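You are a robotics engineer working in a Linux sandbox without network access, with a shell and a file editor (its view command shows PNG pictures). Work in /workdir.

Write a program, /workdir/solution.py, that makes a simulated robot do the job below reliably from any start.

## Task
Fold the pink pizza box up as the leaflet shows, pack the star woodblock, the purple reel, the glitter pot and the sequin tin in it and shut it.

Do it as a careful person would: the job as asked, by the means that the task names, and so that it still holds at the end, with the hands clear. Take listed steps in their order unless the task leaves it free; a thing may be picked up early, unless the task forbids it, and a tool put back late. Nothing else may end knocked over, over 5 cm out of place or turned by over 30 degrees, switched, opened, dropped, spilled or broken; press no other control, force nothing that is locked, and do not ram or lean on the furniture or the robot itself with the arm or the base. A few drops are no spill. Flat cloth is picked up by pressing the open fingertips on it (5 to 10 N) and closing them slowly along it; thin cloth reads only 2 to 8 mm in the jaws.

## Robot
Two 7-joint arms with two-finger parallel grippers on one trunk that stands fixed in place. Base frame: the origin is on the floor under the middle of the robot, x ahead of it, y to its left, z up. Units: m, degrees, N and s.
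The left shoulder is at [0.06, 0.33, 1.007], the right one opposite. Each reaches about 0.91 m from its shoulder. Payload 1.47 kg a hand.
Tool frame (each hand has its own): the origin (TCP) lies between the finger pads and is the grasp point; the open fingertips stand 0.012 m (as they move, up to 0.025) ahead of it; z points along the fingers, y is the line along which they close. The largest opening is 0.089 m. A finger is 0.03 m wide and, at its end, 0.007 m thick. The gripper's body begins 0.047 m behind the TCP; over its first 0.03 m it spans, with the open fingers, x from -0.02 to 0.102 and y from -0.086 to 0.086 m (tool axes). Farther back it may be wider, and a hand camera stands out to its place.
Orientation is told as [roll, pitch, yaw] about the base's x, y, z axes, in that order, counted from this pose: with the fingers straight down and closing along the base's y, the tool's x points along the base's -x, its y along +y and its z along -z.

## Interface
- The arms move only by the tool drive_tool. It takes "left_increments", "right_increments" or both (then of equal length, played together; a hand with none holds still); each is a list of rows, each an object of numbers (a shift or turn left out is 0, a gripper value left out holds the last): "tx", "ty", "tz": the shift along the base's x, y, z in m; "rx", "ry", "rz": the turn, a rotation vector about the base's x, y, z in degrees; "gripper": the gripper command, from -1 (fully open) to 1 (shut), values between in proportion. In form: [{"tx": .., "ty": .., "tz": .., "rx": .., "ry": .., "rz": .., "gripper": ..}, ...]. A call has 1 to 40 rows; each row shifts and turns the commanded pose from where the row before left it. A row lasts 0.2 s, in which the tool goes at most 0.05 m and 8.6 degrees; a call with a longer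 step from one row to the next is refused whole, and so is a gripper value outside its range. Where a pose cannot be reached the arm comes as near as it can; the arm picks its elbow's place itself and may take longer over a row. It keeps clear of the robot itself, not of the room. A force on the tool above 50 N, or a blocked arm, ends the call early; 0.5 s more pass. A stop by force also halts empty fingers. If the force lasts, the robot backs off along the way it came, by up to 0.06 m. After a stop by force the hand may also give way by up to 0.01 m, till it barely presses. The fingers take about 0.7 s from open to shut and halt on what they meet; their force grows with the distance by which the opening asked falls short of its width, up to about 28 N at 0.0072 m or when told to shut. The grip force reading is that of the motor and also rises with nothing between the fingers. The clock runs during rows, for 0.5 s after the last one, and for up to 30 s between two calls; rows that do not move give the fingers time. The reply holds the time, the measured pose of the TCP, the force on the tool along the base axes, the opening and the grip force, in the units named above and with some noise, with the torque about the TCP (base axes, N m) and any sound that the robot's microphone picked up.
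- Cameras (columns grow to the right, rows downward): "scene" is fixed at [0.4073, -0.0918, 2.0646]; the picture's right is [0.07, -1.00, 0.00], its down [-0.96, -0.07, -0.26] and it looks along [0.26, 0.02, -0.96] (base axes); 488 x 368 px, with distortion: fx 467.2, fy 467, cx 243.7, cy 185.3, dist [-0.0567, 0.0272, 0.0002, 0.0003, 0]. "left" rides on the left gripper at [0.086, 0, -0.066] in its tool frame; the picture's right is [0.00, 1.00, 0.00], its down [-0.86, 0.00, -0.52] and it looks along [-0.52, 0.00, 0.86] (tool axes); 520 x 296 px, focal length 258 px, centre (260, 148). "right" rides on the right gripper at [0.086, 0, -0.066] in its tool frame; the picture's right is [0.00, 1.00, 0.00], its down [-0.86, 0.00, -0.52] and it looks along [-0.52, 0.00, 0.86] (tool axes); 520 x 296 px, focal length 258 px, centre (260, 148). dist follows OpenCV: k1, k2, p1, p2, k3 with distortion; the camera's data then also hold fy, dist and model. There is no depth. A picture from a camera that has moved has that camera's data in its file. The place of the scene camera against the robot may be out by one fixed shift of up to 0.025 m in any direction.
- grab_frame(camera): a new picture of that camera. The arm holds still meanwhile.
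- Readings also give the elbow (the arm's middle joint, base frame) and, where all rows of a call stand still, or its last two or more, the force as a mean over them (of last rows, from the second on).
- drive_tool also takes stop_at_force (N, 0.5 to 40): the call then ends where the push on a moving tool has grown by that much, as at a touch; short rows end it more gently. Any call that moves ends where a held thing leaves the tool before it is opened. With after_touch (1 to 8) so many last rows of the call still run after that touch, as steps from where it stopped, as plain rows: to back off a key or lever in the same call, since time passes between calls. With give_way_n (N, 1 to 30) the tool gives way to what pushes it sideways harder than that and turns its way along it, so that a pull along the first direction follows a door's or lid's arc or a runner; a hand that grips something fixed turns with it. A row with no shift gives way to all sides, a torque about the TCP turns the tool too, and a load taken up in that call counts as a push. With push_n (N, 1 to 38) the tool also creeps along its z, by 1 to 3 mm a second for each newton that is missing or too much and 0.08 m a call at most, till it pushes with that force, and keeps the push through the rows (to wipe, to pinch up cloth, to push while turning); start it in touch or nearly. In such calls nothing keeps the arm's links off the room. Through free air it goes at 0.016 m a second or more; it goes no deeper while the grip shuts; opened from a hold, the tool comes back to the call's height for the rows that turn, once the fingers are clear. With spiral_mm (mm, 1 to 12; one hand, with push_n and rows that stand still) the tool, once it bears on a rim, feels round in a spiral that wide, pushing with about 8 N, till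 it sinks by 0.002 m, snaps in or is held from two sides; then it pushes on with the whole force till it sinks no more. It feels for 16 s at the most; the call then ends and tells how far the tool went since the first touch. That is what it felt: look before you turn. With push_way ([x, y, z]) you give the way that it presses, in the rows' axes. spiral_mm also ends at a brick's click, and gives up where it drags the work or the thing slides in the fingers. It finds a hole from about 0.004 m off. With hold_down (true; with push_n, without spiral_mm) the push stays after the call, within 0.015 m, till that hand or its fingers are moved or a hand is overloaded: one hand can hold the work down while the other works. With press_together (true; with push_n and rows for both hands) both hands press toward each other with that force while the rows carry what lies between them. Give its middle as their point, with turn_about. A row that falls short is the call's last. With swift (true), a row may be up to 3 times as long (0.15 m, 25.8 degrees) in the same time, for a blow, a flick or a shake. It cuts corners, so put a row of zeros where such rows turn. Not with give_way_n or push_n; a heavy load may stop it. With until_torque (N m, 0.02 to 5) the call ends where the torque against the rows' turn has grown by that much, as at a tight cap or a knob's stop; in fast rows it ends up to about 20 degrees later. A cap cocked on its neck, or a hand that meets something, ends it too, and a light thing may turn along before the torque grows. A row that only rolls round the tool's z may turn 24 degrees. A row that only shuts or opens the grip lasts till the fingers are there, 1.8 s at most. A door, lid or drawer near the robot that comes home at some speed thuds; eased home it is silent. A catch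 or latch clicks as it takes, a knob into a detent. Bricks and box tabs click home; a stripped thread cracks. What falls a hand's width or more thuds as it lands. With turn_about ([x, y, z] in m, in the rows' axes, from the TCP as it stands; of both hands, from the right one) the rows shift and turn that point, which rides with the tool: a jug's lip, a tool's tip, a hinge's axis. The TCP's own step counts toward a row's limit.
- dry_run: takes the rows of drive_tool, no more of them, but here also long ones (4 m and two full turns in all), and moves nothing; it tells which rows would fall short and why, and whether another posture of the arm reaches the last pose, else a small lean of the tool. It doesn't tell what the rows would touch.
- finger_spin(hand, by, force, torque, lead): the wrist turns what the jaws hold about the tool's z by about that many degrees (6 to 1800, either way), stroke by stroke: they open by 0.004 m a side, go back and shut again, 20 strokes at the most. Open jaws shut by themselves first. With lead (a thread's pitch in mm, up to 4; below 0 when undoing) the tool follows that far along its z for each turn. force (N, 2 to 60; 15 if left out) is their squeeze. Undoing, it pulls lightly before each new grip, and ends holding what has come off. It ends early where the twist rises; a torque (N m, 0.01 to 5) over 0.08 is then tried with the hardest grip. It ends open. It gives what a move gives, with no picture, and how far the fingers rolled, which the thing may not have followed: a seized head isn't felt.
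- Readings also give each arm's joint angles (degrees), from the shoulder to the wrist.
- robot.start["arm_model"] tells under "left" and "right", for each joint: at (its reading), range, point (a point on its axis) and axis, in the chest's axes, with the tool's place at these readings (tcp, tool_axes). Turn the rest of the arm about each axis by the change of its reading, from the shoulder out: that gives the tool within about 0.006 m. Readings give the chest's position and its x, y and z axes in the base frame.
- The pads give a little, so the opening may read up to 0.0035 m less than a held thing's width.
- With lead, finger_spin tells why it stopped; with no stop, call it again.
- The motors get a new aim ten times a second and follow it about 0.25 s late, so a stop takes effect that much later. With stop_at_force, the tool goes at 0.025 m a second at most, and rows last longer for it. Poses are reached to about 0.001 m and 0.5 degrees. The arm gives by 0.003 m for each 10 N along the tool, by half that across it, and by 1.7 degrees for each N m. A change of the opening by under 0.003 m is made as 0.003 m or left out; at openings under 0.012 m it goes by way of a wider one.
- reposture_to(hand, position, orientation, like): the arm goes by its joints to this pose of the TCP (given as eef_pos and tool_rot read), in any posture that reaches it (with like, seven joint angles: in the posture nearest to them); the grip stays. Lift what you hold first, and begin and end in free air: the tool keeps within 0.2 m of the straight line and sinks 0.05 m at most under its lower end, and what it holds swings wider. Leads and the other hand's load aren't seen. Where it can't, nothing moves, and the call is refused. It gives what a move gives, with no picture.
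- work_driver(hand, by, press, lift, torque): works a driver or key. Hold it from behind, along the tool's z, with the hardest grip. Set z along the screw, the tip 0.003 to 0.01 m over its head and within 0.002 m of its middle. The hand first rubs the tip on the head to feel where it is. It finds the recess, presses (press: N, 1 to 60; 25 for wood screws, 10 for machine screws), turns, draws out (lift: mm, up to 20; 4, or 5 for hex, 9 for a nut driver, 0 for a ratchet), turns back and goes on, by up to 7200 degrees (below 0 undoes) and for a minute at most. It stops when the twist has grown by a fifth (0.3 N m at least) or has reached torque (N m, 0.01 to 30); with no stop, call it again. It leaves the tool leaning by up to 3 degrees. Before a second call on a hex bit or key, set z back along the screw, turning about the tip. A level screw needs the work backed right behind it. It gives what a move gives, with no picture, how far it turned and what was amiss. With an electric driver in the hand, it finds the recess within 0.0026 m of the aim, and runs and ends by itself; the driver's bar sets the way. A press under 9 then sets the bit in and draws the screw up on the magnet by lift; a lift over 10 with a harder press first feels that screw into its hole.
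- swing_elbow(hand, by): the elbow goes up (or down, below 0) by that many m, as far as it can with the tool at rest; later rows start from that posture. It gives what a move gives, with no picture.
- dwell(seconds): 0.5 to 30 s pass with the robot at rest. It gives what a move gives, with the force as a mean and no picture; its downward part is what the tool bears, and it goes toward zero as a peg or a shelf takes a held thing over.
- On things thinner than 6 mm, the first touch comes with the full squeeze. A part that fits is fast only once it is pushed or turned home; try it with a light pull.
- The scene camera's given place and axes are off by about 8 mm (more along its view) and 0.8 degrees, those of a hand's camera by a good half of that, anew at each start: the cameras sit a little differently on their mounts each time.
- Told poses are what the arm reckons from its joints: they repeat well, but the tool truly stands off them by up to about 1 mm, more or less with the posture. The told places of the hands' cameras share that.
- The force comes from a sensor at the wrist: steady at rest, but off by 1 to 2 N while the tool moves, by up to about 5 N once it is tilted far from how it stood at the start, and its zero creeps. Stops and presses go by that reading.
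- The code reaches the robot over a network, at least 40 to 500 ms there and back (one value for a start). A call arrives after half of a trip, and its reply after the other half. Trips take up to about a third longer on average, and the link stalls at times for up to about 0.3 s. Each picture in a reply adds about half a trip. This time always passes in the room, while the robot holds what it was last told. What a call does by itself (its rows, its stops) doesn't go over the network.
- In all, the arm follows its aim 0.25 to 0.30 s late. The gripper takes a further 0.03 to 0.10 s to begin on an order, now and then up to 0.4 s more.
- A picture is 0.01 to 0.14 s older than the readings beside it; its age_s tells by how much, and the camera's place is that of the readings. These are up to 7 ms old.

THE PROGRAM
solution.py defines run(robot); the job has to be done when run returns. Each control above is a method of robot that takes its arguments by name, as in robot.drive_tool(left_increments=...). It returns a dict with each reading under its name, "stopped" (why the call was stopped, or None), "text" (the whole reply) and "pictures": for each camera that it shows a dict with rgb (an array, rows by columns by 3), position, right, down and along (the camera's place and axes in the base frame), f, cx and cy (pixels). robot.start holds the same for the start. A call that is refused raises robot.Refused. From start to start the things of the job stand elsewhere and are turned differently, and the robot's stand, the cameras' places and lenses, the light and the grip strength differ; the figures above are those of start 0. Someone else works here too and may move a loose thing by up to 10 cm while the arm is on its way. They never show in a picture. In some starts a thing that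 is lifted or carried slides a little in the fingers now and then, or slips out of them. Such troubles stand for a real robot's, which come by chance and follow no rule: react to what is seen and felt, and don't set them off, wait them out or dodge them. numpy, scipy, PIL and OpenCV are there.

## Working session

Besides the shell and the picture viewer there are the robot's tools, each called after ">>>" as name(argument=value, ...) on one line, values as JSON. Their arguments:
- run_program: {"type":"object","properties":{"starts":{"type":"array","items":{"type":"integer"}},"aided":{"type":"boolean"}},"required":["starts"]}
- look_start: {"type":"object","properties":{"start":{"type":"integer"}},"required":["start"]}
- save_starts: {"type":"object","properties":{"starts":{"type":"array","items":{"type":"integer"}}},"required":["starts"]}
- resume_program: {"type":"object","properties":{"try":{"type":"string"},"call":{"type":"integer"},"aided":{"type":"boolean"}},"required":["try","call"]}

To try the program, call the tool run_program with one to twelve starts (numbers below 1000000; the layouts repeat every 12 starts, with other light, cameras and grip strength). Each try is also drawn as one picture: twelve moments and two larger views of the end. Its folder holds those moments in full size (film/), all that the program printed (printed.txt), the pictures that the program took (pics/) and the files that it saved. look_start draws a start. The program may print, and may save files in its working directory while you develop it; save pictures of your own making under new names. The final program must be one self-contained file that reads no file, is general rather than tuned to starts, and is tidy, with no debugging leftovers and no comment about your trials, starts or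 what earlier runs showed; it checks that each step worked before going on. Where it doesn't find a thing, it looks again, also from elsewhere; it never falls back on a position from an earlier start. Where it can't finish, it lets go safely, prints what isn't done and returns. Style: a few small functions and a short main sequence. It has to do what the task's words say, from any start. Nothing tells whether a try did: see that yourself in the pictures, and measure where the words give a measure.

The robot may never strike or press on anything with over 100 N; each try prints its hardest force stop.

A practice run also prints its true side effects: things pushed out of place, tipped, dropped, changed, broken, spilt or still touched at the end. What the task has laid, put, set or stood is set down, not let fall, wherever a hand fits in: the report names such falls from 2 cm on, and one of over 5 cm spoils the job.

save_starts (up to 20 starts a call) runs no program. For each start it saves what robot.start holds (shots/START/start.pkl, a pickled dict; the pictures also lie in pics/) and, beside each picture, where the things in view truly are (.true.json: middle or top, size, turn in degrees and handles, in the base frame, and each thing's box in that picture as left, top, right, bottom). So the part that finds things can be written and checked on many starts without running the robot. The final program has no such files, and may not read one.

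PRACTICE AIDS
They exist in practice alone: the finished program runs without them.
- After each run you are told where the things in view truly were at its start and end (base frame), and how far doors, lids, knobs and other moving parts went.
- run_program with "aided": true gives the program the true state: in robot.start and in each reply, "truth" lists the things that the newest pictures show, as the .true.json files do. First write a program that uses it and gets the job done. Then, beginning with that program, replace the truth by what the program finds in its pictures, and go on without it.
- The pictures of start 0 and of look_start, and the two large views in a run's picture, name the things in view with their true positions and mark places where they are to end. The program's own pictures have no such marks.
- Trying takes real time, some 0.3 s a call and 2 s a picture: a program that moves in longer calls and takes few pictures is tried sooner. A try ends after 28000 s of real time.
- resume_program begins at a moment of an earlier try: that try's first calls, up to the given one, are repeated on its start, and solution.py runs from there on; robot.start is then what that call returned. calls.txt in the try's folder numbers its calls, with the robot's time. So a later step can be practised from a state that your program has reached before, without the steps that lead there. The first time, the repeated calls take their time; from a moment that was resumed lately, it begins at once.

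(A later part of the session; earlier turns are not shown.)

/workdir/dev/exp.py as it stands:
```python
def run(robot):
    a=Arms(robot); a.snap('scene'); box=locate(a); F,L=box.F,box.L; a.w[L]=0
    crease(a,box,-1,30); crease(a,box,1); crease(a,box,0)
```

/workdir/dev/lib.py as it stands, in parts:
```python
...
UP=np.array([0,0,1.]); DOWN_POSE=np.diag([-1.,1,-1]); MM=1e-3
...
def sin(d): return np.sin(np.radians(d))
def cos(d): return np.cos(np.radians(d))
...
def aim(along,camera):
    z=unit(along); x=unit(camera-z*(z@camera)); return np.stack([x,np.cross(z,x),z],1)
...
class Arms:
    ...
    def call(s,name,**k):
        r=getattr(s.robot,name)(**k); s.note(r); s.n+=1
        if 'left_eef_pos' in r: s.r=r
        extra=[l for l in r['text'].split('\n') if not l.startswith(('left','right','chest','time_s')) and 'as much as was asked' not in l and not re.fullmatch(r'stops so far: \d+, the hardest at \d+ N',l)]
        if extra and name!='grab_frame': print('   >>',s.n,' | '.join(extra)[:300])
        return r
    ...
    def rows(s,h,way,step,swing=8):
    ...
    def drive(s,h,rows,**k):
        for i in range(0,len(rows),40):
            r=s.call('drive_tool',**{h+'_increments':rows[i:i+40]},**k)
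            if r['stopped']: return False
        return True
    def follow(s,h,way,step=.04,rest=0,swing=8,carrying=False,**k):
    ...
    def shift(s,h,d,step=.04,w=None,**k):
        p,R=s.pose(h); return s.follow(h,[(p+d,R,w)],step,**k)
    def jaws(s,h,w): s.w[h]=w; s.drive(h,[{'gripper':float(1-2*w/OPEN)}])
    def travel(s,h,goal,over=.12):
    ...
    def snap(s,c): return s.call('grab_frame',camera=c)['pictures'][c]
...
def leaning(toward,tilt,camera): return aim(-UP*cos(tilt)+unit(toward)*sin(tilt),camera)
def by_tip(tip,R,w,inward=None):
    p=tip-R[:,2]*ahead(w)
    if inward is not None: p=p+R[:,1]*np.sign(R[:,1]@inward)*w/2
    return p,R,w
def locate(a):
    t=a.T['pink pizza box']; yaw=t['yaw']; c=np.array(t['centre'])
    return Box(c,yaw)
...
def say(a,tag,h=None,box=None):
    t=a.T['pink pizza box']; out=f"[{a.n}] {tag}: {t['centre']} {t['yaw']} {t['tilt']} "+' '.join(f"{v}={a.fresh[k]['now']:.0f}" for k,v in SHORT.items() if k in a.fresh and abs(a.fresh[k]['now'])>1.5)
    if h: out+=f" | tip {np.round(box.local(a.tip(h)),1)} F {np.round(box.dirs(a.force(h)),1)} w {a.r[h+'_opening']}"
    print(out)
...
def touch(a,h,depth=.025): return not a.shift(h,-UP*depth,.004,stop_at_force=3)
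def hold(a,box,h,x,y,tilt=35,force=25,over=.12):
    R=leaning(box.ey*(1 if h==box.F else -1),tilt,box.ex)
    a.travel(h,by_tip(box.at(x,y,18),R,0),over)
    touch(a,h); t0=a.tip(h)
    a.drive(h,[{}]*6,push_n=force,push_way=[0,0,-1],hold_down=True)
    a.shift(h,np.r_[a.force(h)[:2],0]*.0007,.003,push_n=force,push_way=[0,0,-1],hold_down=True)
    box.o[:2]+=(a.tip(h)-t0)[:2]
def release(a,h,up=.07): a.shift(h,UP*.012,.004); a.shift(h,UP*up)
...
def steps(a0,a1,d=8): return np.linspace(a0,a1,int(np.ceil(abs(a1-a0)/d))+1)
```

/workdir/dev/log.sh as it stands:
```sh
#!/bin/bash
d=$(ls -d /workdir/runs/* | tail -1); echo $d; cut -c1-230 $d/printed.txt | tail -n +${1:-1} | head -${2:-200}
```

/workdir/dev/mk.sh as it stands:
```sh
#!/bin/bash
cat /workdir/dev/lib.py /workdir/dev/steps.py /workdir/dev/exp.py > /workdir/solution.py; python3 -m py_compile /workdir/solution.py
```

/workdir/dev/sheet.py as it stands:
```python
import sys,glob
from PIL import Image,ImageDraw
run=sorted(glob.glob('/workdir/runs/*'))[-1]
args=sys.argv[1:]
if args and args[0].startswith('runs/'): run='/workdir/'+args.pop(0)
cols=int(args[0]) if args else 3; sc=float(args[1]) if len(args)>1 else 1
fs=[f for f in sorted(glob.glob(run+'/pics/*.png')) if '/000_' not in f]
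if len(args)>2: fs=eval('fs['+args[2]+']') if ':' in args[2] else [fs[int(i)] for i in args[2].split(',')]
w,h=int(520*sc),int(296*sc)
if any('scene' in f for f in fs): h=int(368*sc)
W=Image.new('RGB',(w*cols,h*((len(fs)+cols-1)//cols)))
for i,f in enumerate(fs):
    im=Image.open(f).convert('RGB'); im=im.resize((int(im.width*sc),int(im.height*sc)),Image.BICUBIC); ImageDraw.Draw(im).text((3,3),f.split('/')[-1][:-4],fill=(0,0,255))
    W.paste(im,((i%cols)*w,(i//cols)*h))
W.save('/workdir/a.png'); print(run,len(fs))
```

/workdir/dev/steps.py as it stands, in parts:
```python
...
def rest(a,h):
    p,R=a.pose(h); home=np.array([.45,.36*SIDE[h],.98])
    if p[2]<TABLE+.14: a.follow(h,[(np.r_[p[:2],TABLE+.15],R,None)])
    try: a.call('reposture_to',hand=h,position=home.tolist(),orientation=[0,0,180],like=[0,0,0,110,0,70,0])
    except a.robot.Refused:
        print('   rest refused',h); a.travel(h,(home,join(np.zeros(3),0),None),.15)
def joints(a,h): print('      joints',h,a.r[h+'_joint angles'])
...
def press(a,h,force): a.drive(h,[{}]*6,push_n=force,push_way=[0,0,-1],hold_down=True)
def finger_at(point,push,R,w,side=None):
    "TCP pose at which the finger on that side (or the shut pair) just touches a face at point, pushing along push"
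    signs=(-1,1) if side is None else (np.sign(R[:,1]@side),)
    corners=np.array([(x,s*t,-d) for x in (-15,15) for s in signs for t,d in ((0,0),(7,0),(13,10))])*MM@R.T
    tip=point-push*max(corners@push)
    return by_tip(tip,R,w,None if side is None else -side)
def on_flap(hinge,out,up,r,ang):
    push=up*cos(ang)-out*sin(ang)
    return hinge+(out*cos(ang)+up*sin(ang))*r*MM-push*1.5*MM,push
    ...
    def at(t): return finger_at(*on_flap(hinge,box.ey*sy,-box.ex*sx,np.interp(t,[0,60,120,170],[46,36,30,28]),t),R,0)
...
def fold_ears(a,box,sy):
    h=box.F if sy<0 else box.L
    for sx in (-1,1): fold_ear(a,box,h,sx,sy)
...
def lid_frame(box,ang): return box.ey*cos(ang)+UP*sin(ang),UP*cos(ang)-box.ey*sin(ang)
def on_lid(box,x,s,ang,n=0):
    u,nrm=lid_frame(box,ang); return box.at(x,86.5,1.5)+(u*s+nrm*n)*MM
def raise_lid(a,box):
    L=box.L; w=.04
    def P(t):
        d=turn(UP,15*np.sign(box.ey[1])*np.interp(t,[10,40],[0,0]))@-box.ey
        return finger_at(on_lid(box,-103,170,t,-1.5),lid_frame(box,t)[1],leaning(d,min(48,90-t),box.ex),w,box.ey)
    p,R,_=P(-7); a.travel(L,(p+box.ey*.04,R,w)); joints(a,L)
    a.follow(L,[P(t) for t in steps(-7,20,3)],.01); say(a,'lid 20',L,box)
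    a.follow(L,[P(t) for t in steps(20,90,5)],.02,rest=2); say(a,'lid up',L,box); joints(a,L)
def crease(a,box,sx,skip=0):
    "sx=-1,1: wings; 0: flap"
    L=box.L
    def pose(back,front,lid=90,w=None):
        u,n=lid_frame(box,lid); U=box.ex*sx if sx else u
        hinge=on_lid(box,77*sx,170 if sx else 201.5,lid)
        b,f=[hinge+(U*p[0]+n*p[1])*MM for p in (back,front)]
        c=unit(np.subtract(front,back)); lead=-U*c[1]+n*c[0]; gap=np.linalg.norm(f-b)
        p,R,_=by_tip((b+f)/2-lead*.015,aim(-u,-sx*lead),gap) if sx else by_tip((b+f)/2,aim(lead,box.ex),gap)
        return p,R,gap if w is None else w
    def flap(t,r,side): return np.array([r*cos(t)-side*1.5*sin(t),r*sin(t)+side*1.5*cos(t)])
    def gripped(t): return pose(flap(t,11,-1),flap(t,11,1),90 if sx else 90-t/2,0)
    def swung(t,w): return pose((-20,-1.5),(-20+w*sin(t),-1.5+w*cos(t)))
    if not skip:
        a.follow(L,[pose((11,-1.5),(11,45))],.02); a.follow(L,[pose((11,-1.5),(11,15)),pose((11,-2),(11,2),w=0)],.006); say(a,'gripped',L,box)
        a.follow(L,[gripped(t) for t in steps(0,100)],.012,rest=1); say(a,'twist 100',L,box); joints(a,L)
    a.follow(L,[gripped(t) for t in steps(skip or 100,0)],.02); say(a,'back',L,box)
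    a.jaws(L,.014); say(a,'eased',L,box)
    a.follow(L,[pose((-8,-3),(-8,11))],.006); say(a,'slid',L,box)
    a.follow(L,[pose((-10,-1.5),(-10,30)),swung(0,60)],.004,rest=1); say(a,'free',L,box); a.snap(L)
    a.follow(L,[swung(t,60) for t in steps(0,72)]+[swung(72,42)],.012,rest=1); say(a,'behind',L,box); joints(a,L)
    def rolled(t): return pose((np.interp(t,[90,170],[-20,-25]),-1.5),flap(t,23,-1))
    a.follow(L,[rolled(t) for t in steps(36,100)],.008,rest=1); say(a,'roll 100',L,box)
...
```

View /workdir/a.png

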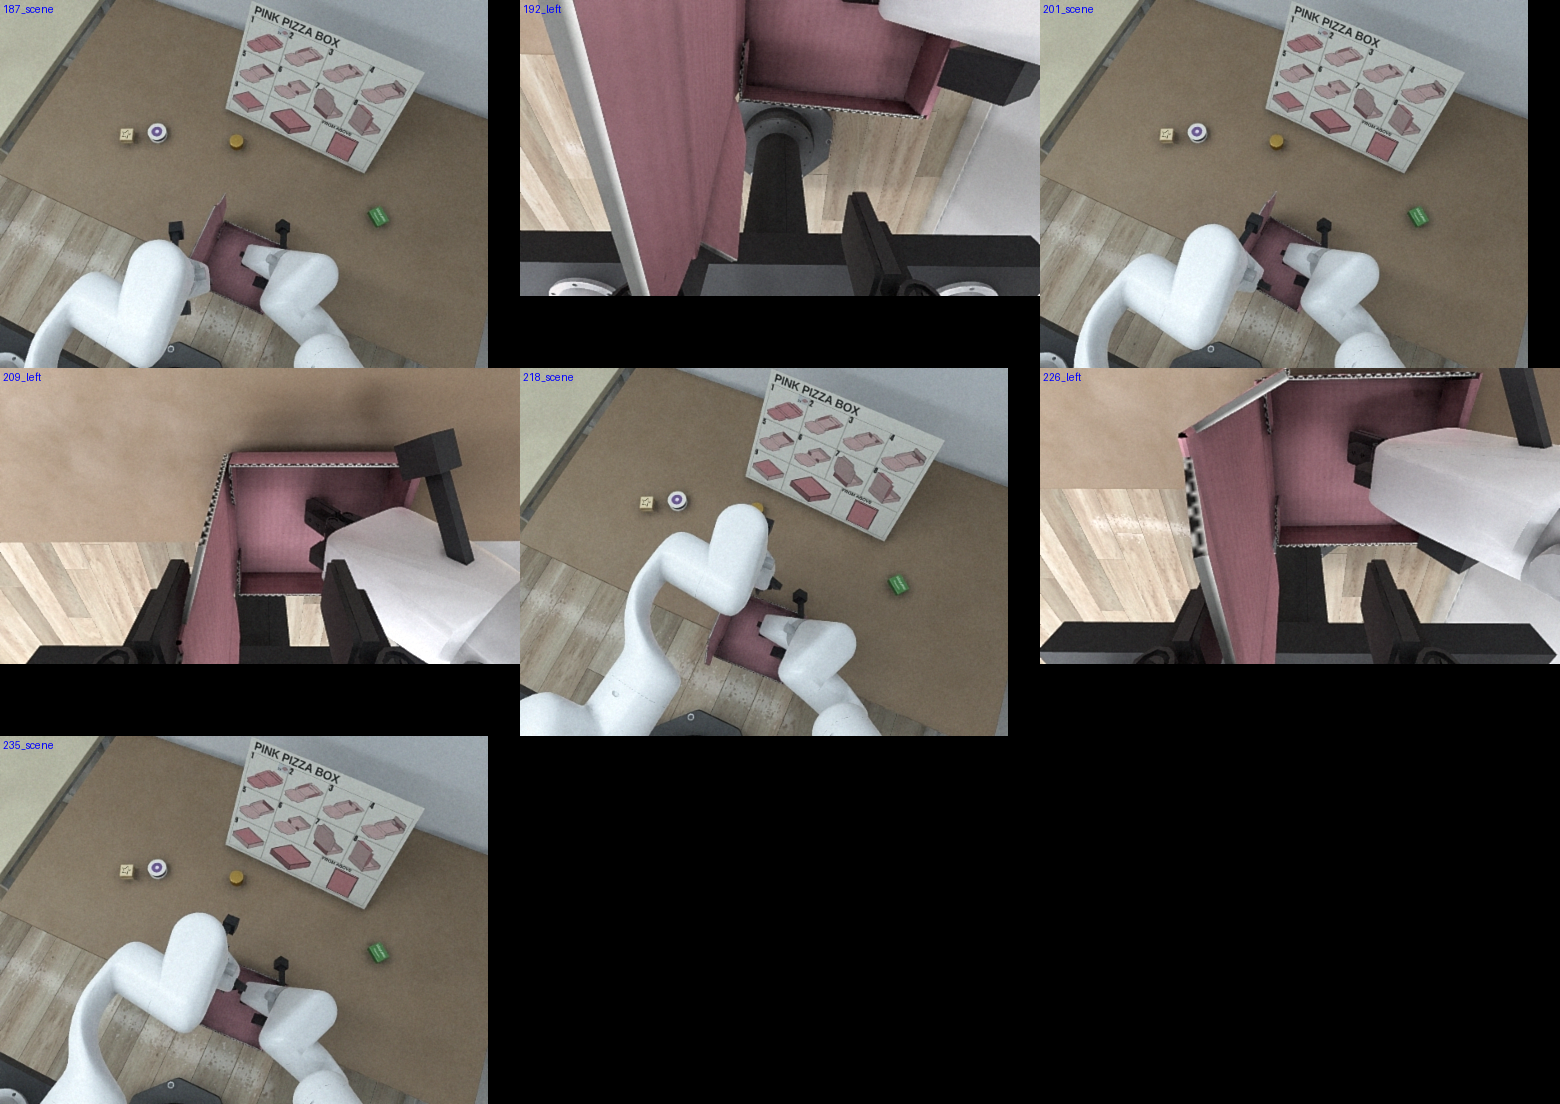

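```bash
cd /workdir; chmod +x dev/*.sh; dev/log.sh 1 34 | sed 's/Ls=88 Rs=88//; s/fw=89 top=81 in=98//'
```

```text
/workdir/runs/028_start1
[2] back: [0.518, -0.066, 0.741] 0.0 0  Rfe=90 Rbe=90  bw=84 | tip [-102.8   87.2  171.8] F [-1.6  1.5  5.1] w 0.0032
[3] eased: [0.518, -0.066, 0.741] 0.0 0  Rfe=90 Rbe=90  bw=82 Lw=24 | tip [-102.7   87.1  171.3] F [-0.1  0.4 -0.2] w 0.0141
[4] slid: [0.52, -0.065, 0.741] -1.0 0  Rfe=90 Rbe=90  bw=85 Lw=24 | tip [-88.   81.4 169.7] F [-9.8  0.8  3. ] w 0.0141
[5] free: [0.526, -0.063, 0.743] -5.0 1  Rfe=90 Rbe=90  bw=87 Lw=24 | tip [-72.8  58.1 171.8] F [-13.8   2.    4.7] w 0.0608
[7] behind: [0.526, -0.064, 0.741] -6.0 0  Rfe=90 Rbe=90  bw=87 Lw=24 | tip [-76.7  96.1 171.5] F [ 0.4  0.7 -0.2] w 0.0424
      joints left [-66.1, -27.7, 94.7, 115.8, 31.7, 64.9, -57.8]
[8] roll 100: [0.526, -0.064, 0.741] -6.0 0  Rfe=90 Rbe=90  bw=88 Lw=24 | tip [-77.3  85.  171.5] F [ 0.3  0.8 -0.5] w 0.0307
[9] roll 165: [0.526, -0.064, 0.741] -6.0 0  Rfe=90 Rbe=90  bw=87 | tip [-69.3  88.1 170.9] F [-3.6  1.2  0.8] w 0.0104
[11] pinched: [0.525, -0.064, 0.741] -6.0 0  Rfe=90 Rbe=90  bw=91 flap=-2 Lw=9 | tip [-65.7  87.2 171.2] F [-6.   5.   1.8] w 0.0045
[13] creased: [0.525, -0.065, 0.741] -6.0 0  Rfe=90 Rbe=90  bw=88 Lw=13 | tip [-70.5  62.4 171.9] F [0.2 0.7 0.1] w 0.048
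[14] creased: [0.525, -0.065, 0.741] -6.0 0  Rfe=90 Rbe=90  bw=88 Lw=13 | tip [-70.5  62.4 171.9] F [0.2 0.7 0.1] w 0.048
[16] gripped: [0.525, -0.065, 0.741] -5.0 0  Rfe=90 Rbe=90  bw=82 Rw=-5 | tip [103.3  86.6 170.7] F [ 1.5 -1.  -0.1] w 0.0032
[17] twist 100: [0.52, -0.065, 0.742] -4.0 1  Rfe=90 Rbe=90  bw=89 flap=-6 Rw=94 | tip [ 77.6  64.8 173.8] F [ 9.1  1.1 -1.2] w 0.0032
      joints left [-110.4, -47.4, 119.7, 75.0, 39.7, 78.7, -87.7]
[18] back: [0.518, -0.065, 0.741] -4.0 0  Rfe=90 Rbe=90  bw=88 Rw=-3 | tip [ 99.4  83.3 171.3] F [2.1 0.9 2.5] w 0.0032
[19] eased: [0.518, -0.065, 0.741] -4.0 0  Rfe=90 Rbe=90  bw=84 Rw=16 | tip [ 98.2  82.6 169.7] F [0.  0.6 0. ] w 0.0141
[20] slid: [0.516, -0.064, 0.742] -2.0 1  Rfe=90 Rbe=90  bw=85 Rw=16 | tip [ 88.3  84.  172.1] F [ 8.5  0.4 -0.9] w 0.0141
[21] free: [0.513, -0.064, 0.741] 0.0 0  Rfe=90 Rbe=90  bw=85 flap=-2 Rw=17 | tip [ 69.6  57.4 170.8] F [5.  0.7 1.1] w 0.06
[23] behind: [0.513, -0.064, 0.742] 0.0 1  Rfe=90 Rbe=90  bw=85 Rw=16 | tip [ 81.9  96.5 171.1] F [ 7.4  0.2 -0.2] w 0.0432
      joints left [-105.6, -60.1, 98.5, 77.2, 59.2, 88.8, 72.5]
[24] roll 100: [0.513, -0.064, 0.742] 0.0 1  Rfe=90 Rbe=90  bw=85 Rw=64 | tip [ 78.8  84.9 172.9] F [ 8.1  0.8 -1.4] w 0.0376
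[25] roll 165: [0.511, -0.063, 0.742] 2.0 2  Rfe=90 Rbe=90  bw=81 Rw=91 | tip [ 68.2  86.2 173.1] F [ 8.8 -0.8 -0.5] w 0.0336
[27] pinched: [0.511, -0.063, 0.742] 2.0 1  Rfe=90 Rbe=90  bw=78 Rw=109 | tip [ 65.4  86.3 171.6] F [ 8.3 -0.8  0.9] w 0.0304
[29] creased: [0.512, -0.064, 0.741] 3.0 0  Rfe=90 Rbe=90  bw=87 Rw=64 | tip [ 69.   63.5 169.6] F [0.4 0.4 0.1] w 0.0483
[30] creased: [0.512, -0.064, 0.741] 3.0 0  Rfe=90 Rbe=90  bw=87 Rw=64 | tip [ 69.   63.5 169.6] F [0.4 0.4 0.1] w 0.0483
[32] gripped: [0.513, -0.064, 0.741] 2.0 0  Rfe=90 Rbe=90  bw=85 lid=6 flap=-2 | tip [  0.4  86.4 214.8] F [2.1 0.1 1.2] w 0.0035
[33] twist 100: [0.514, -0.064, 0.741] 1.0 0  Rfe=90 Rbe=90  lid=2 flap=100 Rw=64 | tip [ -0.7 233.3 137.7] F [-1.6 -0.6  2.6] w 0.0032
      joints left [-88.7, -70.9, 99.5, 92.9, 20.9, 85.4, 8.7]
[34] back: [0.514, -0.065, 0.742] 1.0 0  Rfe=90 Rbe=90  bw=86 lid=6 | tip [  2.6  85.3 215.3] F [ 6.1  0.9 -0.1] w 0.0035
[35] eased: [0.514, -0.065, 0.741] 1.0 0  Rfe=90 Rbe=90  bw=84 lid=6 flap=21 | tip [  2.   84.6 215.1] F [ 0.1  0.2 -0.2] w 0.0141
[36] slid: [0.514, -0.065, 0.741] 1.0 0  Rfe=90 Rbe=90  bw=84 lid=7 flap=19 | tip [ -1.8  83.8 193.4] F [ 0.5  0.1 -0.4] w 0.0141
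[37] free: [0.514, -0.065, 0.741] 1.0 0  Rfe=90 Rbe=90  bw=86 lid=6 flap=19 | tip [  0.   57.3 183.1] F [ 0.2  0.6 -0.2] w 0.06
[39] behind: [0.514, -0.065, 0.741] 1.0 0  Rfe=90 Rbe=90  bw=85 lid=7 flap=18 | tip [  0.1  81.3 208.5] F [-3.6  2.3  6.8] w 0.044
      joints left [-114.1, -26.7, 117.2, 123.3, 98.1, 90.5, -44.6]
```

```bash
cd /workdir; python3 - <<'E'
s=open('dev/steps.py').read()
i=s.index('def raise_lid(')
s=s[:i]+'''def raise_lid(a,box):
    L=box.L; w=.04
    def P(t): return finger_at(on_lid(box,-105,170,t,-1.5),lid_frame(box,t)[1],leaning(-box.ey,min(48,90-t),box.ex),w,box.ey)
    p,R,_=P(-7); a.travel(L,(p+box.ey*.04,R,w)); joints(a,L)
    a.follow(L,[P(t) for t in steps(-7,20,3)],.01); say(a,'lid 20',L,box)
    a.follow(L,[P(t) for t in steps(20,92,5)],.02,rest=2); say(a,'lid up',L,box); joints(a,L)
    a.follow(L,[P(t) for t in steps(92,32,6)],.02,rest=1); a.shift(L,lid_frame(box,35)[0]*.075); say(a,'lid back',L,box)
def twist(a,box,sx,lid=35):
    L=box.L; u,n=lid_frame(box,lid); U=box.ex*sx if sx else u
    def P(t,w,back=0):
        out=U*cos(t)+n*sin(t)
        if sx: R=aim(-u,out*sx); tip=on_lid(box,77*sx,170,lid)+out*.027
        else: R=aim(-out,box.ex); tip=on_lid(box,0,201.5,lid)+out*.012
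        return by_tip(tip-R[:,2]*back,R,w)
    a.follow(L,[P(0,.055,.075 if sx else .035)]); a.follow(L,[P(0,.055)],.012); a.follow(L,[P(0,.01),P(0,0)],.004); a.jaws(L,0); say(a,'gripped',L,box); joints(a,L)
    a.follow(L,[P(t,0) for t in steps(0,100)],.012,rest=1); say(a,'twisted',L,box); joints(a,L)
    a.follow(L,[P(t,0) for t in steps(100,55)],.02); a.jaws(L,.03); a.follow(L,[P(55,.03,.075 if sx else .04)],.02); say(a,'left',L,box)
def hold_lid(a,box):
    F=box.F; R=leaning(box.ey,25,box.ex)
    def P(t): return finger_at(on_lid(box,0,75,t,1.5),-lid_frame(box,t)[1],R,0)
    a.travel(F,P(55),.17); a.follow(F,[P(t) for t in steps(55,6)],.008); say(a,'lid low',F,box); touch(a,F); press(a,F,22); say(a,'lid held',F,box)
def flatten(a,box,sx):
    L=box.L; out=box.ex*sx if sx else box.ey; hinge=box.at(77*sx,245 if sx else 288,1.5)
    R=leaning(-box.ey+box.ex*.5,25,box.ex)
    def P(t): return finger_at(*on_flap(hinge,out,UP,np.interp(t,[90,130],[17,22]),t),R,0)
    p,_,_=P(90); a.travel(L,(p+out*.036-UP*.006,R,0),.08); joints(a,L)
    a.follow(L,[P(t) for t in steps(90,160)],.008,rest=1); say(a,'160',L,box)
    touch(a,L,.012); say(a,'touch',L,box); a.drive(L,[{}]*10,push_n=8,push_way=[0,0,-1]); say(a,'pressed',L,box); a.call('dwell',seconds=4 if sx else 15)
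    a.follow(L,[P(t) for t in steps(160,85,16)],.012); a.shift(L,UP*.04); say(a,'left',L,box)
'''
open('dev/steps.py','w').write(s)
open('dev/exp.py','w').write('''def run(robot):
    a=Arms(robot); a.snap('right'); box=locate(a); F,L=box.F,box.L; a.w[L]=a.w[F]=0
    a.drive(L,[{}]*3+a.rows(L,[(a.pose(L)[0]+np.array([.045*1.16,0,0]),a.pose(L)[1],None)],.005),push_n=10,push_way=[0,0,-1])
    release(a,L); rest(a,L); a.snap('scene'); box=locate(a); say(a,'dragged'); hold(a,box,F,15,5,30); a.snap('scene'); box=locate(a); say(a,'held',F,box)
    fold_ears(a,box,1); raise_lid(a,box)
    for sx in (-1,1,0): twist(a,box,sx); a.snap(L); say(a,'seen')
    a.shift(L,UP*.03); rest(a,L); release(a,F); a.snap('scene'); box=locate(a); say(a,'released')
    hold_lid(a,box); a.snap('scene'); say(a,'lid held'); print(a.T['lid'])
    for sx in (-1,1,0): flatten(a,box,sx); a.snap(L); say(a,'seen')
    rest(a,L); a.snap('scene'); say(a,'end')
''')
E
dev/mk.sh
```

```text
(no output)
```

>>> resume_program(try="027_start1", call=121, aided=true)

```text
start 1: the program ran to its end; ended at 529 s after 97 calls; force stops 0; side effects: kit box lid is still touched; picture: runs/029_start1/film.png
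truly, at the start (base frame, m): pink pizza box middle [0.639, 0.068, 0.741], turned -179.0 degrees; star woodblock middle [0.714, 0.363, 0.752], turned -156.0 degrees; pink pizza box inside top [0.639, 0.066, 0.743], turned -179.0 degrees; purple reel middle [0.757, 0.292, 0.75], turned -75.0 degrees; glitter pot middle [0.816, 0.082, 0.752], turned -32.0 degrees; sequin tin middle [0.772, -0.332, 0.75], turned -131.0 degrees; pink pizza box inner wall middle [0.636, 0.218, 0.741], turned to 0.0 degrees (shut 90.0, open 0.0); pink pizza box wall top middle [0.636, 0.196, 0.741], turned to 0.0 degrees (shut 90.0, open 0.0); pink pizza box front wall middle [0.637, 0.174, 0.741], turned to -0.0 degrees (shut 90.0, open 0.0); pink pizza box right front ear middle [0.536, 0.173, 0.741], turned to 0.0 degrees (shut 90.0, open 0.0); pink pizza box right back ear middle [0.541, -0.039, 0.741], turned to 0.0 degrees (shut 90.0, open 0.0); pink pizza box left front ear middle [0.737, 0.177, 0.741], turned to 0.0 degrees (shut 90.0, open 0.0); pink pizza box right lid wing middle [0.552, -0.143, 0.741], turned to 0.0 degrees (shut 90.0, open 0.0); pink pizza box right side middle [0.538, 0.066, 0.741], turned to 0.0 degrees (shut 90.0, open 0.0); pink pizza box lid middle [0.643, -0.138, 0.741], turned to 0.0 degrees (shut 90.0, open 0.0); pink pizza box back wall middle [0.641, -0.038, 0.741], turned to -0.0 degrees (shut 90.0, open 0.0)
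truly, at the end (base frame, m): pink pizza box middle [0.565, -0.055, 0.782], turned 0.0 degrees; star woodblock middle [0.714, 0.363, 0.752], turned -156.0 degrees; purple reel middle [0.757, 0.292, 0.75], turned -75.0 degrees; glitter pot middle [0.816, 0.082, 0.752], turned -32.0 degrees; sequin tin middle [0.772, -0.332, 0.75], turned -131.0 degrees; pink pizza box back wall middle [0.565, 0.041, 0.741], turned to 27.9 degrees (shut 90.0, open 0.0); pink pizza box lid middle [0.565, 0.142, 0.741], turned to 0.0 degrees (shut 90.0, open 0.0); pink pizza box left back ear middle [0.505, 0.028, 0.76], turned to 90.4 degrees (shut 90.0, open 0.0); pink pizza box right back ear middle [0.625, 0.028, 0.76], turned to 91.1 degrees (shut 90.0, open 0.0); pink pizza box left lid wing middle [0.491, 0.144, 0.756], turned to 100.0 degrees (shut 90.0, open 0.0); pink pizza box right lid wing middle [0.653, 0.144, 0.751], turned to 40.8 degrees (shut 90.0, open 0.0); pink pizza box lid flap middle [0.565, 0.219, 0.756], turned to 103.5 degrees (shut 90.0, open 0.0); pink pizza box left side middle [0.483, -0.046, 0.799], turned to 88.3 degrees (shut 90.0, open 0.0); pink pizza box right side middle [0.647, -0.046, 0.799], turned to 88.2 degrees (shut 90.0, open 0.0); pink pizza box wall top middle [0.565, -0.11, 0.855], turned to 81.3 degrees (shut 90.0, open 0.0); pink pizza box front wall middle [0.565, -0.122, 0.84], turned to 89.3 degrees (shut 90.0, open 0.0)
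truly, parts that move: pink pizza box inner wall turns from 90 (shut) to 0 (open) degrees: 0 at the start, 0 to 102.4 on the way, 97.5 at the end; pink pizza box wall top turns from 90 (shut) to 0 (open) degrees: 0 at the start, 0 to 81.3 on the way, 81.3 at the end; pink pizza box front wall turns from 90 (shut) to 0 (open) degrees: -0 at the start, -0 to 90.1 on the way, 89.3 at the end; pink pizza box right front ear turns from 90 (shut) to 0 (open) degrees: 0 at the start, 0 to 90.5 on the way, 89.5 at the end; pink pizza box right back ear turns from 90 (shut) to 0 (open) degrees: 0 at the start, -9.4 to 172 on the way, 91.1 at the end; pink pizza box left front ear turns from 90 (shut) to 0 (open) degrees: 0 at the start, 0 to 0 on the way, 0 at the end; pink pizza box right lid wing turns from 90 (shut) to 0 (open) degrees: 0 at the start, 0 to 124.2 on the way, 40.8 at the end; pink pizza box right side turns from 90 (shut) to 0 (open) degrees: 0 at the start, 0 to 88.3 on the way, 88.2 at the end
[1.0, 0.01, 0.0], 'pivot': [0.562, 0.057, 0.741], 'now': 0.0, 'shut_open': [90.0, 0.0]}
      joints left [19.3, 5.7, 3.4, 150.7, 76.4, 15.8, -47.5]
[70] 160: [0.563, -0.055, 0.782] -1.0 28 Ls=88 Rs=88 Lbe=90 Rbe=91 in=98 bw=28 flap=50 Lw=149 Rw=50 | tip [-59.2 245.2  15.6] F [-4.7  1.1  1.2] w 0.0
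[71] touch: [0.563, -0.055, 0.782] -1.0 28 Ls=88 Rs=88 Lbe=90 Rbe=91 in=98 bw=28 flap=50 Lw=152 Rw=50 | tip [-58.2 245.3  14.8] F [-3.1  1.   1.4] w 0.0
[72] pressed: [0.563, -0.055, 0.782] -1.0 28 Ls=88 Rs=88 Lbe=90 Rbe=91 in=98 bw=28 flap=50 Lw=169 Rw=50 | tip [-55.  245.3   6.8] F [-1.4  0.8  7.9] w 0.0
[75] left: [0.563, -0.055, 0.782] -1.0 28 Ls=88 Rs=88 Lbe=90 Rbe=91 in=98 bw=28 flap=50 Lw=100 Rw=50 | tip [-98.  245.4  51.6] F [-0.3  1.2 -0.9] w 0.0
[76] seen: [0.563, -0.055, 0.782] -1.0 28 Ls=88 Rs=88 Lbe=90 top=81 in=98 bw=28 flap=50 Lw=100 Rw=50
      joints left [11.1, 39.8, -2.6, 98.3, 41.4, 33.3, -21.0]
[79] 160: [0.565, -0.055, 0.782] 0.0 28 Ls=88 Rs=88 Lbe=90 top=81 in=98 bw=28 flap=50 Lw=100 Rw=124 | tip [ 63.9 244.5  27. ] F [-0.3  1.4  7.2] w 0.0
[80] touch: [0.565, -0.055, 0.782] 0.0 28 Ls=88 Rs=88 Lbe=90 top=81 in=98 bw=28 flap=50 Lw=100 Rw=106 | tip [ 64.2 244.6  30.2] F [0.6 1.2 3.3] w 0.0
[81] pressed: [0.565, -0.055, 0.782] 0.0 28 Ls=88 Rs=88 Lbe=90 top=81 in=98 bw=28 flap=50 Lw=100 Rw=99 | tip [ 64.5 244.4  29.3] F [0.1 1.4 7.9] w 0.0
[84] left: [0.565, -0.055, 0.782] 0.0 28 Ls=88 Rs=88 Lbe=90 top=81 in=98 bw=28 flap=50 Lw=100 Rw=41 | tip [ 93.3 245.2  48.4] F [-0.8  1.2 -1.3] w 0.0
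[85] seen: [0.565, -0.055, 0.782] 0.0 28 Ls=88 Rs=88 Lbe=90 Rbe=91 in=98 bw=28 flap=50 Lw=100 Rw=41
      joints left [3.8, 20.4, -2.0, 129.1, 53.9, 28.4, -42.6]
[88] 160: [0.565, -0.055, 0.782] 0.0 28 Ls=88 Rs=88 Lbe=90 Rbe=91 in=98 bw=28 flap=160 Lw=100 Rw=41 | tip [  0.7 270.3  14.4] F [-0.7  3.9  1.4] w 0.0
[89] touch: [0.565, -0.055, 0.782] 0.0 28 Ls=88 Rs=88 Lbe=90 Rbe=91 in=98 bw=28 flap=168 Lw=100 Rw=41 | tip [  0.9 269.2  11.5] F [-1.1  2.9  2. ] w 0.0
[90] pressed: [0.565, -0.055, 0.782] 0.0 28 Ls=88 Rs=88 Lbe=90 Rbe=91 in=98 bw=28 flap=172 Lw=100 Rw=41 | tip [  0.6 268.6   9.3] F [-3.4  3.2  7.8] w 0.0
[93] left: [0.565, -0.055, 0.782] 0.0 28 Ls=88 Rs=88 Lbe=90 Rbe=91 in=98 bw=28 flap=104 Lw=100 Rw=41 | tip [ -1.2 301.6  52. ] F [-0.7  1.1 -1. ] w 0.0
[94] seen: [0.565, -0.055, 0.782] 0.0 28 Ls=88 Rs=88 Lbe=90 Rbe=91 in=98 bw=28 flap=104 Lw=100 Rw=41
[97] end: [0.565, -0.055, 0.782] 0.0 28 Ls=88 Rs=88 Lbe=90 Rbe=91 in=98 bw=28 flap=104 Lw=100 Rw=41
```

```bash
cd /workdir; dev/log.sh 1 48 | sed 's/Ls=88 Rs=88//; s/fw=89 top=81 in=98//; s/Lfe=90//; s/Rfe=90//'; python3 dev/sheet.py 3 1
```

```text
/workdir/runs/029_start1
[7] dragged: [0.566, -0.067, 0.741] 1.0 0   Lbe=-12 Rbe=-9 
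[13] held: [0.568, -0.066, 0.741] 1.0 0   Lbe=-12 Rbe=-9  | tip [15.9  4.2  4.3] F [ 2.7  1.7 19.7] w 0.0
[16] ear bent: [0.568, -0.066, 0.741] 1.0 0   Lbe=170 Rbe=-9  | tip [-63.1  58.2  20.3] F [ 0.8 -0.2  0. ] w 0.0
[18] ear: [0.568, -0.066, 0.741] 1.0 0   Lbe=91 Rbe=-9  | tip [-49.1  96.6  54.4] F [ 0.5  0.2 -0.2] w 0.0
[21] ear bent: [0.568, -0.066, 0.741] 1.0 0   Lbe=91 Rbe=172  | tip [62.6 58.2 19.2] F [-2.2  1.7  0.3] w 0.0
[23] ear: [0.568, -0.066, 0.741] 1.0 0   Lbe=91 Rbe=92  | tip [49.2 96.4 54.1] F [ 0.3  0.1 -0.8] w 0.0
      joints left [-60.6, 37.5, 53.9, 138.7, 35.4, 31.4, -42.5]
[26] lid 20: [0.568, -0.066, 0.741] 1.0 0   Rbe=92  bw=13 | tip [-104.6  233.8   72.1] F [-0.6  2.2 -2.7] w 0.04
[27] lid up: [0.568, -0.066, 0.741] 1.0 0   Rbe=92  bw=83 | tip [-104.6   63.3  171.4] F [0.7 0.5 0.1] w 0.04
      joints left [-94.7, -19.1, 129.7, 105.6, 14.2, 63.9, 31.2]
[29] lid back: [0.568, -0.066, 0.741] 1.0 0   Lbe=91 Rbe=92  bw=33 | tip [-106.   278.6  147.4] F [-0.1  1.8 -1.9] w 0.04
[33] gripped: [0.568, -0.066, 0.741] 1.0 0   Rbe=92  bw=35 | tip [-103.7  225.8   99.1] F [-0.4  1.  -2.2] w 0.0029
      joints left [-119.5, -22.4, 113.3, 136.4, 79.2, 79.9, -56.1]
[34] twisted: [0.568, -0.066, 0.741] 1.0 0   Rbe=92  lid=-2 Lw=100 | tip [-73.5 210.9 120.8] F [-4.7  3.1 -1.7] w 0.0032
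      joints left [-117.9, -26.9, 111.3, 130.1, 81.3, 84.5, 48.4]
[37] left: [0.568, -0.066, 0.741] 1.0 0   Lbe=91 Rbe=92  bw=33 | tip [-93.3 274.3 159.9] F [-0.6  1.6 -2.3] w 0.0301
[38] seen: [0.568, -0.066, 0.741] 1.0 0   Lbe=91 Rbe=92  bw=33
[42] gripped: [0.568, -0.066, 0.741] 1.0 0   Rbe=92  bw=35 | tip [104.  226.   99.5] F [ 0.6  2.5 -1.7] w 0.0029
      joints left [-149.6, -52.7, 130.7, 88.0, 89.8, 93.5, -40.9]
[43] twisted: [0.568, -0.066, 0.741] 1.0 0   Rbe=92  lid=2 Rw=99 | tip [ 72.3 210.5 121.6] F [-0.7  3.8 -0.5] w 0.0032
      joints left [-143.8, -44.9, 129.5, 97.2, 86.6, 90.7, -141.4]
[46] left: [0.568, -0.066, 0.741] 1.0 0   Lbe=91 Rbe=92  bw=32 | tip [ 92.4 274.4 159.9] F [-0.3  1.4 -2.1] w 0.0301
[47] seen: [0.568, -0.066, 0.741] 1.0 0   Lbe=91 Rbe=92  bw=32
[51] gripped: [0.568, -0.066, 0.741] 1.0 0   Lbe=91 Rbe=92  bw=35 | tip [ -0.3 261.9 124.2] F [-1.9  3.9 -0.8] w 0.0029
      joints left [-138.6, -36.7, 121.4, 113.2, 80.7, 92.9, -50.3]
[52] twisted: [0.568, -0.066, 0.741] 1.0 0   Rbe=92  bw=33 flap=99 | tip [ -0.1 242.2 124.8] F [-2.1 -3.   0.4] w 0.0032
      joints left [-97.5, -72.4, 99.7, 86.2, 26.6, 84.3, 5.8]
[55] left: [0.568, -0.066, 0.741] 1.0 0   Lbe=91 Rbe=92  bw=33 flap=51 | tip [ -1.1 251.3 168.8] F [ 0.   0.3 -0.5] w 0.0301
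[56] seen: [0.568, -0.066, 0.741] 1.0 0   Lbe=91 Rbe=92  bw=33 flap=51
[61] released: [0.563, -0.069, 0.741] 1.0 0   Lbe=91 Rbe=92  bw=32
[64] lid low: [0.563, -0.062, 0.773] 1.0 21  Lbe=91 Rbe=91 in=98 bw=28 flap=50 Lw=51 Rw=50 | tip [  0.1 160.3  12.9] F [-0.9 -0.3  1. ] w 0.0
[66] lid held: [0.563, -0.057, 0.782] 1.0 28  Lbe=90 Rbe=91 in=98 bw=28 flap=50 Lw=51 Rw=50 | tip [  0.8 161.    4. ] F [-8.8 -7.4 21.6] w 0.0
[67] lid held: [0.563, -0.057, 0.782] 1.0 28  Lbe=90 Rbe=91 in=98 bw=28 flap=50 Lw=51 Rw=50
{'name': 'pink pizza box lid', 'centre': [0.561, 0.139, 0.741], 'moves': 'turns', 'axis': [1.0, 0.01, 0.0], 'pivot': [0.562, 0.057, 0.741], 'now': 0.0, 'shut_open': [90.0, 0.0]}
      joints left [19.3, 5.7, 3.4, 150.7, 76.4, 15.8, -47.5]
[70] 160: [0.563, -0.055, 0.782] -1.0 28  Lbe=90 Rbe=91 in=98 bw=28 flap=50 Lw=149 Rw=50 | tip [-59.2 245.2  15.6] F [-4.7  1.1  1.2] w 0.0
[71] touch: [0.563, -0.055, 0.782] -1.0 28  Lbe=90 Rbe=91 in=98 bw=28 flap=50 Lw=152 Rw=50 | tip [-58.2 245.3  14.8] F [-3.1  1.   1.4] w 0.0
[72] pressed: [0.563, -0.055, 0.782] -1.0 28  Lbe=90 Rbe=91 in=98 bw=28 flap=50 Lw=169 Rw=50 | tip [-55.  245.3   6.8] F [-1.4  0.8  7.9] w 0.0
[75] left: [0.563, -0.055, 0.782] -1.0 28  Lbe=90 Rbe=91 in=98 bw=28 flap=50 Lw=100 Rw=50 | tip [-98.  245.4  51.6] F [-0.3  1.2 -0.9] w 0.0
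[76] seen: [0.563, -0.055, 0.782] -1.0 28  Lbe=90 top=81 in=98 bw=28 flap=50 Lw=100 Rw=50
      joints left [11.1, 39.8, -2.6, 98.3, 41.4, 33.3, -21.0]
[79] 160: [0.565, -0.055, 0.782] 0.0 28  Lbe=90 top=81 in=98 bw=28 flap=50 Lw=100 Rw=124 | tip [ 63.9 244.5  27. ] F [-0.3  1.4  7.2] w 0.0
[80] touch: [0.565, -0.055, 0.782] 0.0 28  Lbe=90 top=81 in=98 bw=28 flap=50 Lw=100 Rw=106 | tip [ 64.2 244.6  30.2] F [0.6 1.2 3.3] w 0.0
[81] pressed: [0.565, -0.055, 0.782] 0.0 28  Lbe=90 top=81 in=98 bw=28 flap=50 Lw=100 Rw=99 | tip [ 64.5 244.4  29.3] F [0.1 1.4 7.9] w 0.0
[84] left: [0.565, -0.055, 0.782] 0.0 28  Lbe=90 top=81 in=98 bw=28 flap=50 Lw=100 Rw=41 | tip [ 93.3 245.2  48.4] F [-0.8  1.2 -1.3] w 0.0
[85] seen: [0.565, -0.055, 0.782] 0.0 28  Lbe=90 Rbe=91 in=98 bw=28 flap=50 Lw=100 Rw=41
      joints left [3.8, 20.4, -2.0, 129.1, 53.9, 28.4, -42.6]
[88] 160: [0.565, -0.055, 0.782] 0.0 28  Lbe=90 Rbe=91 in=98 bw=28 flap=160 Lw=100 Rw=41 | tip [  0.7 270.3  14.4] F [-0.7  3.9  1.4] w 0.0
/workdir/runs/029_start1 12
```

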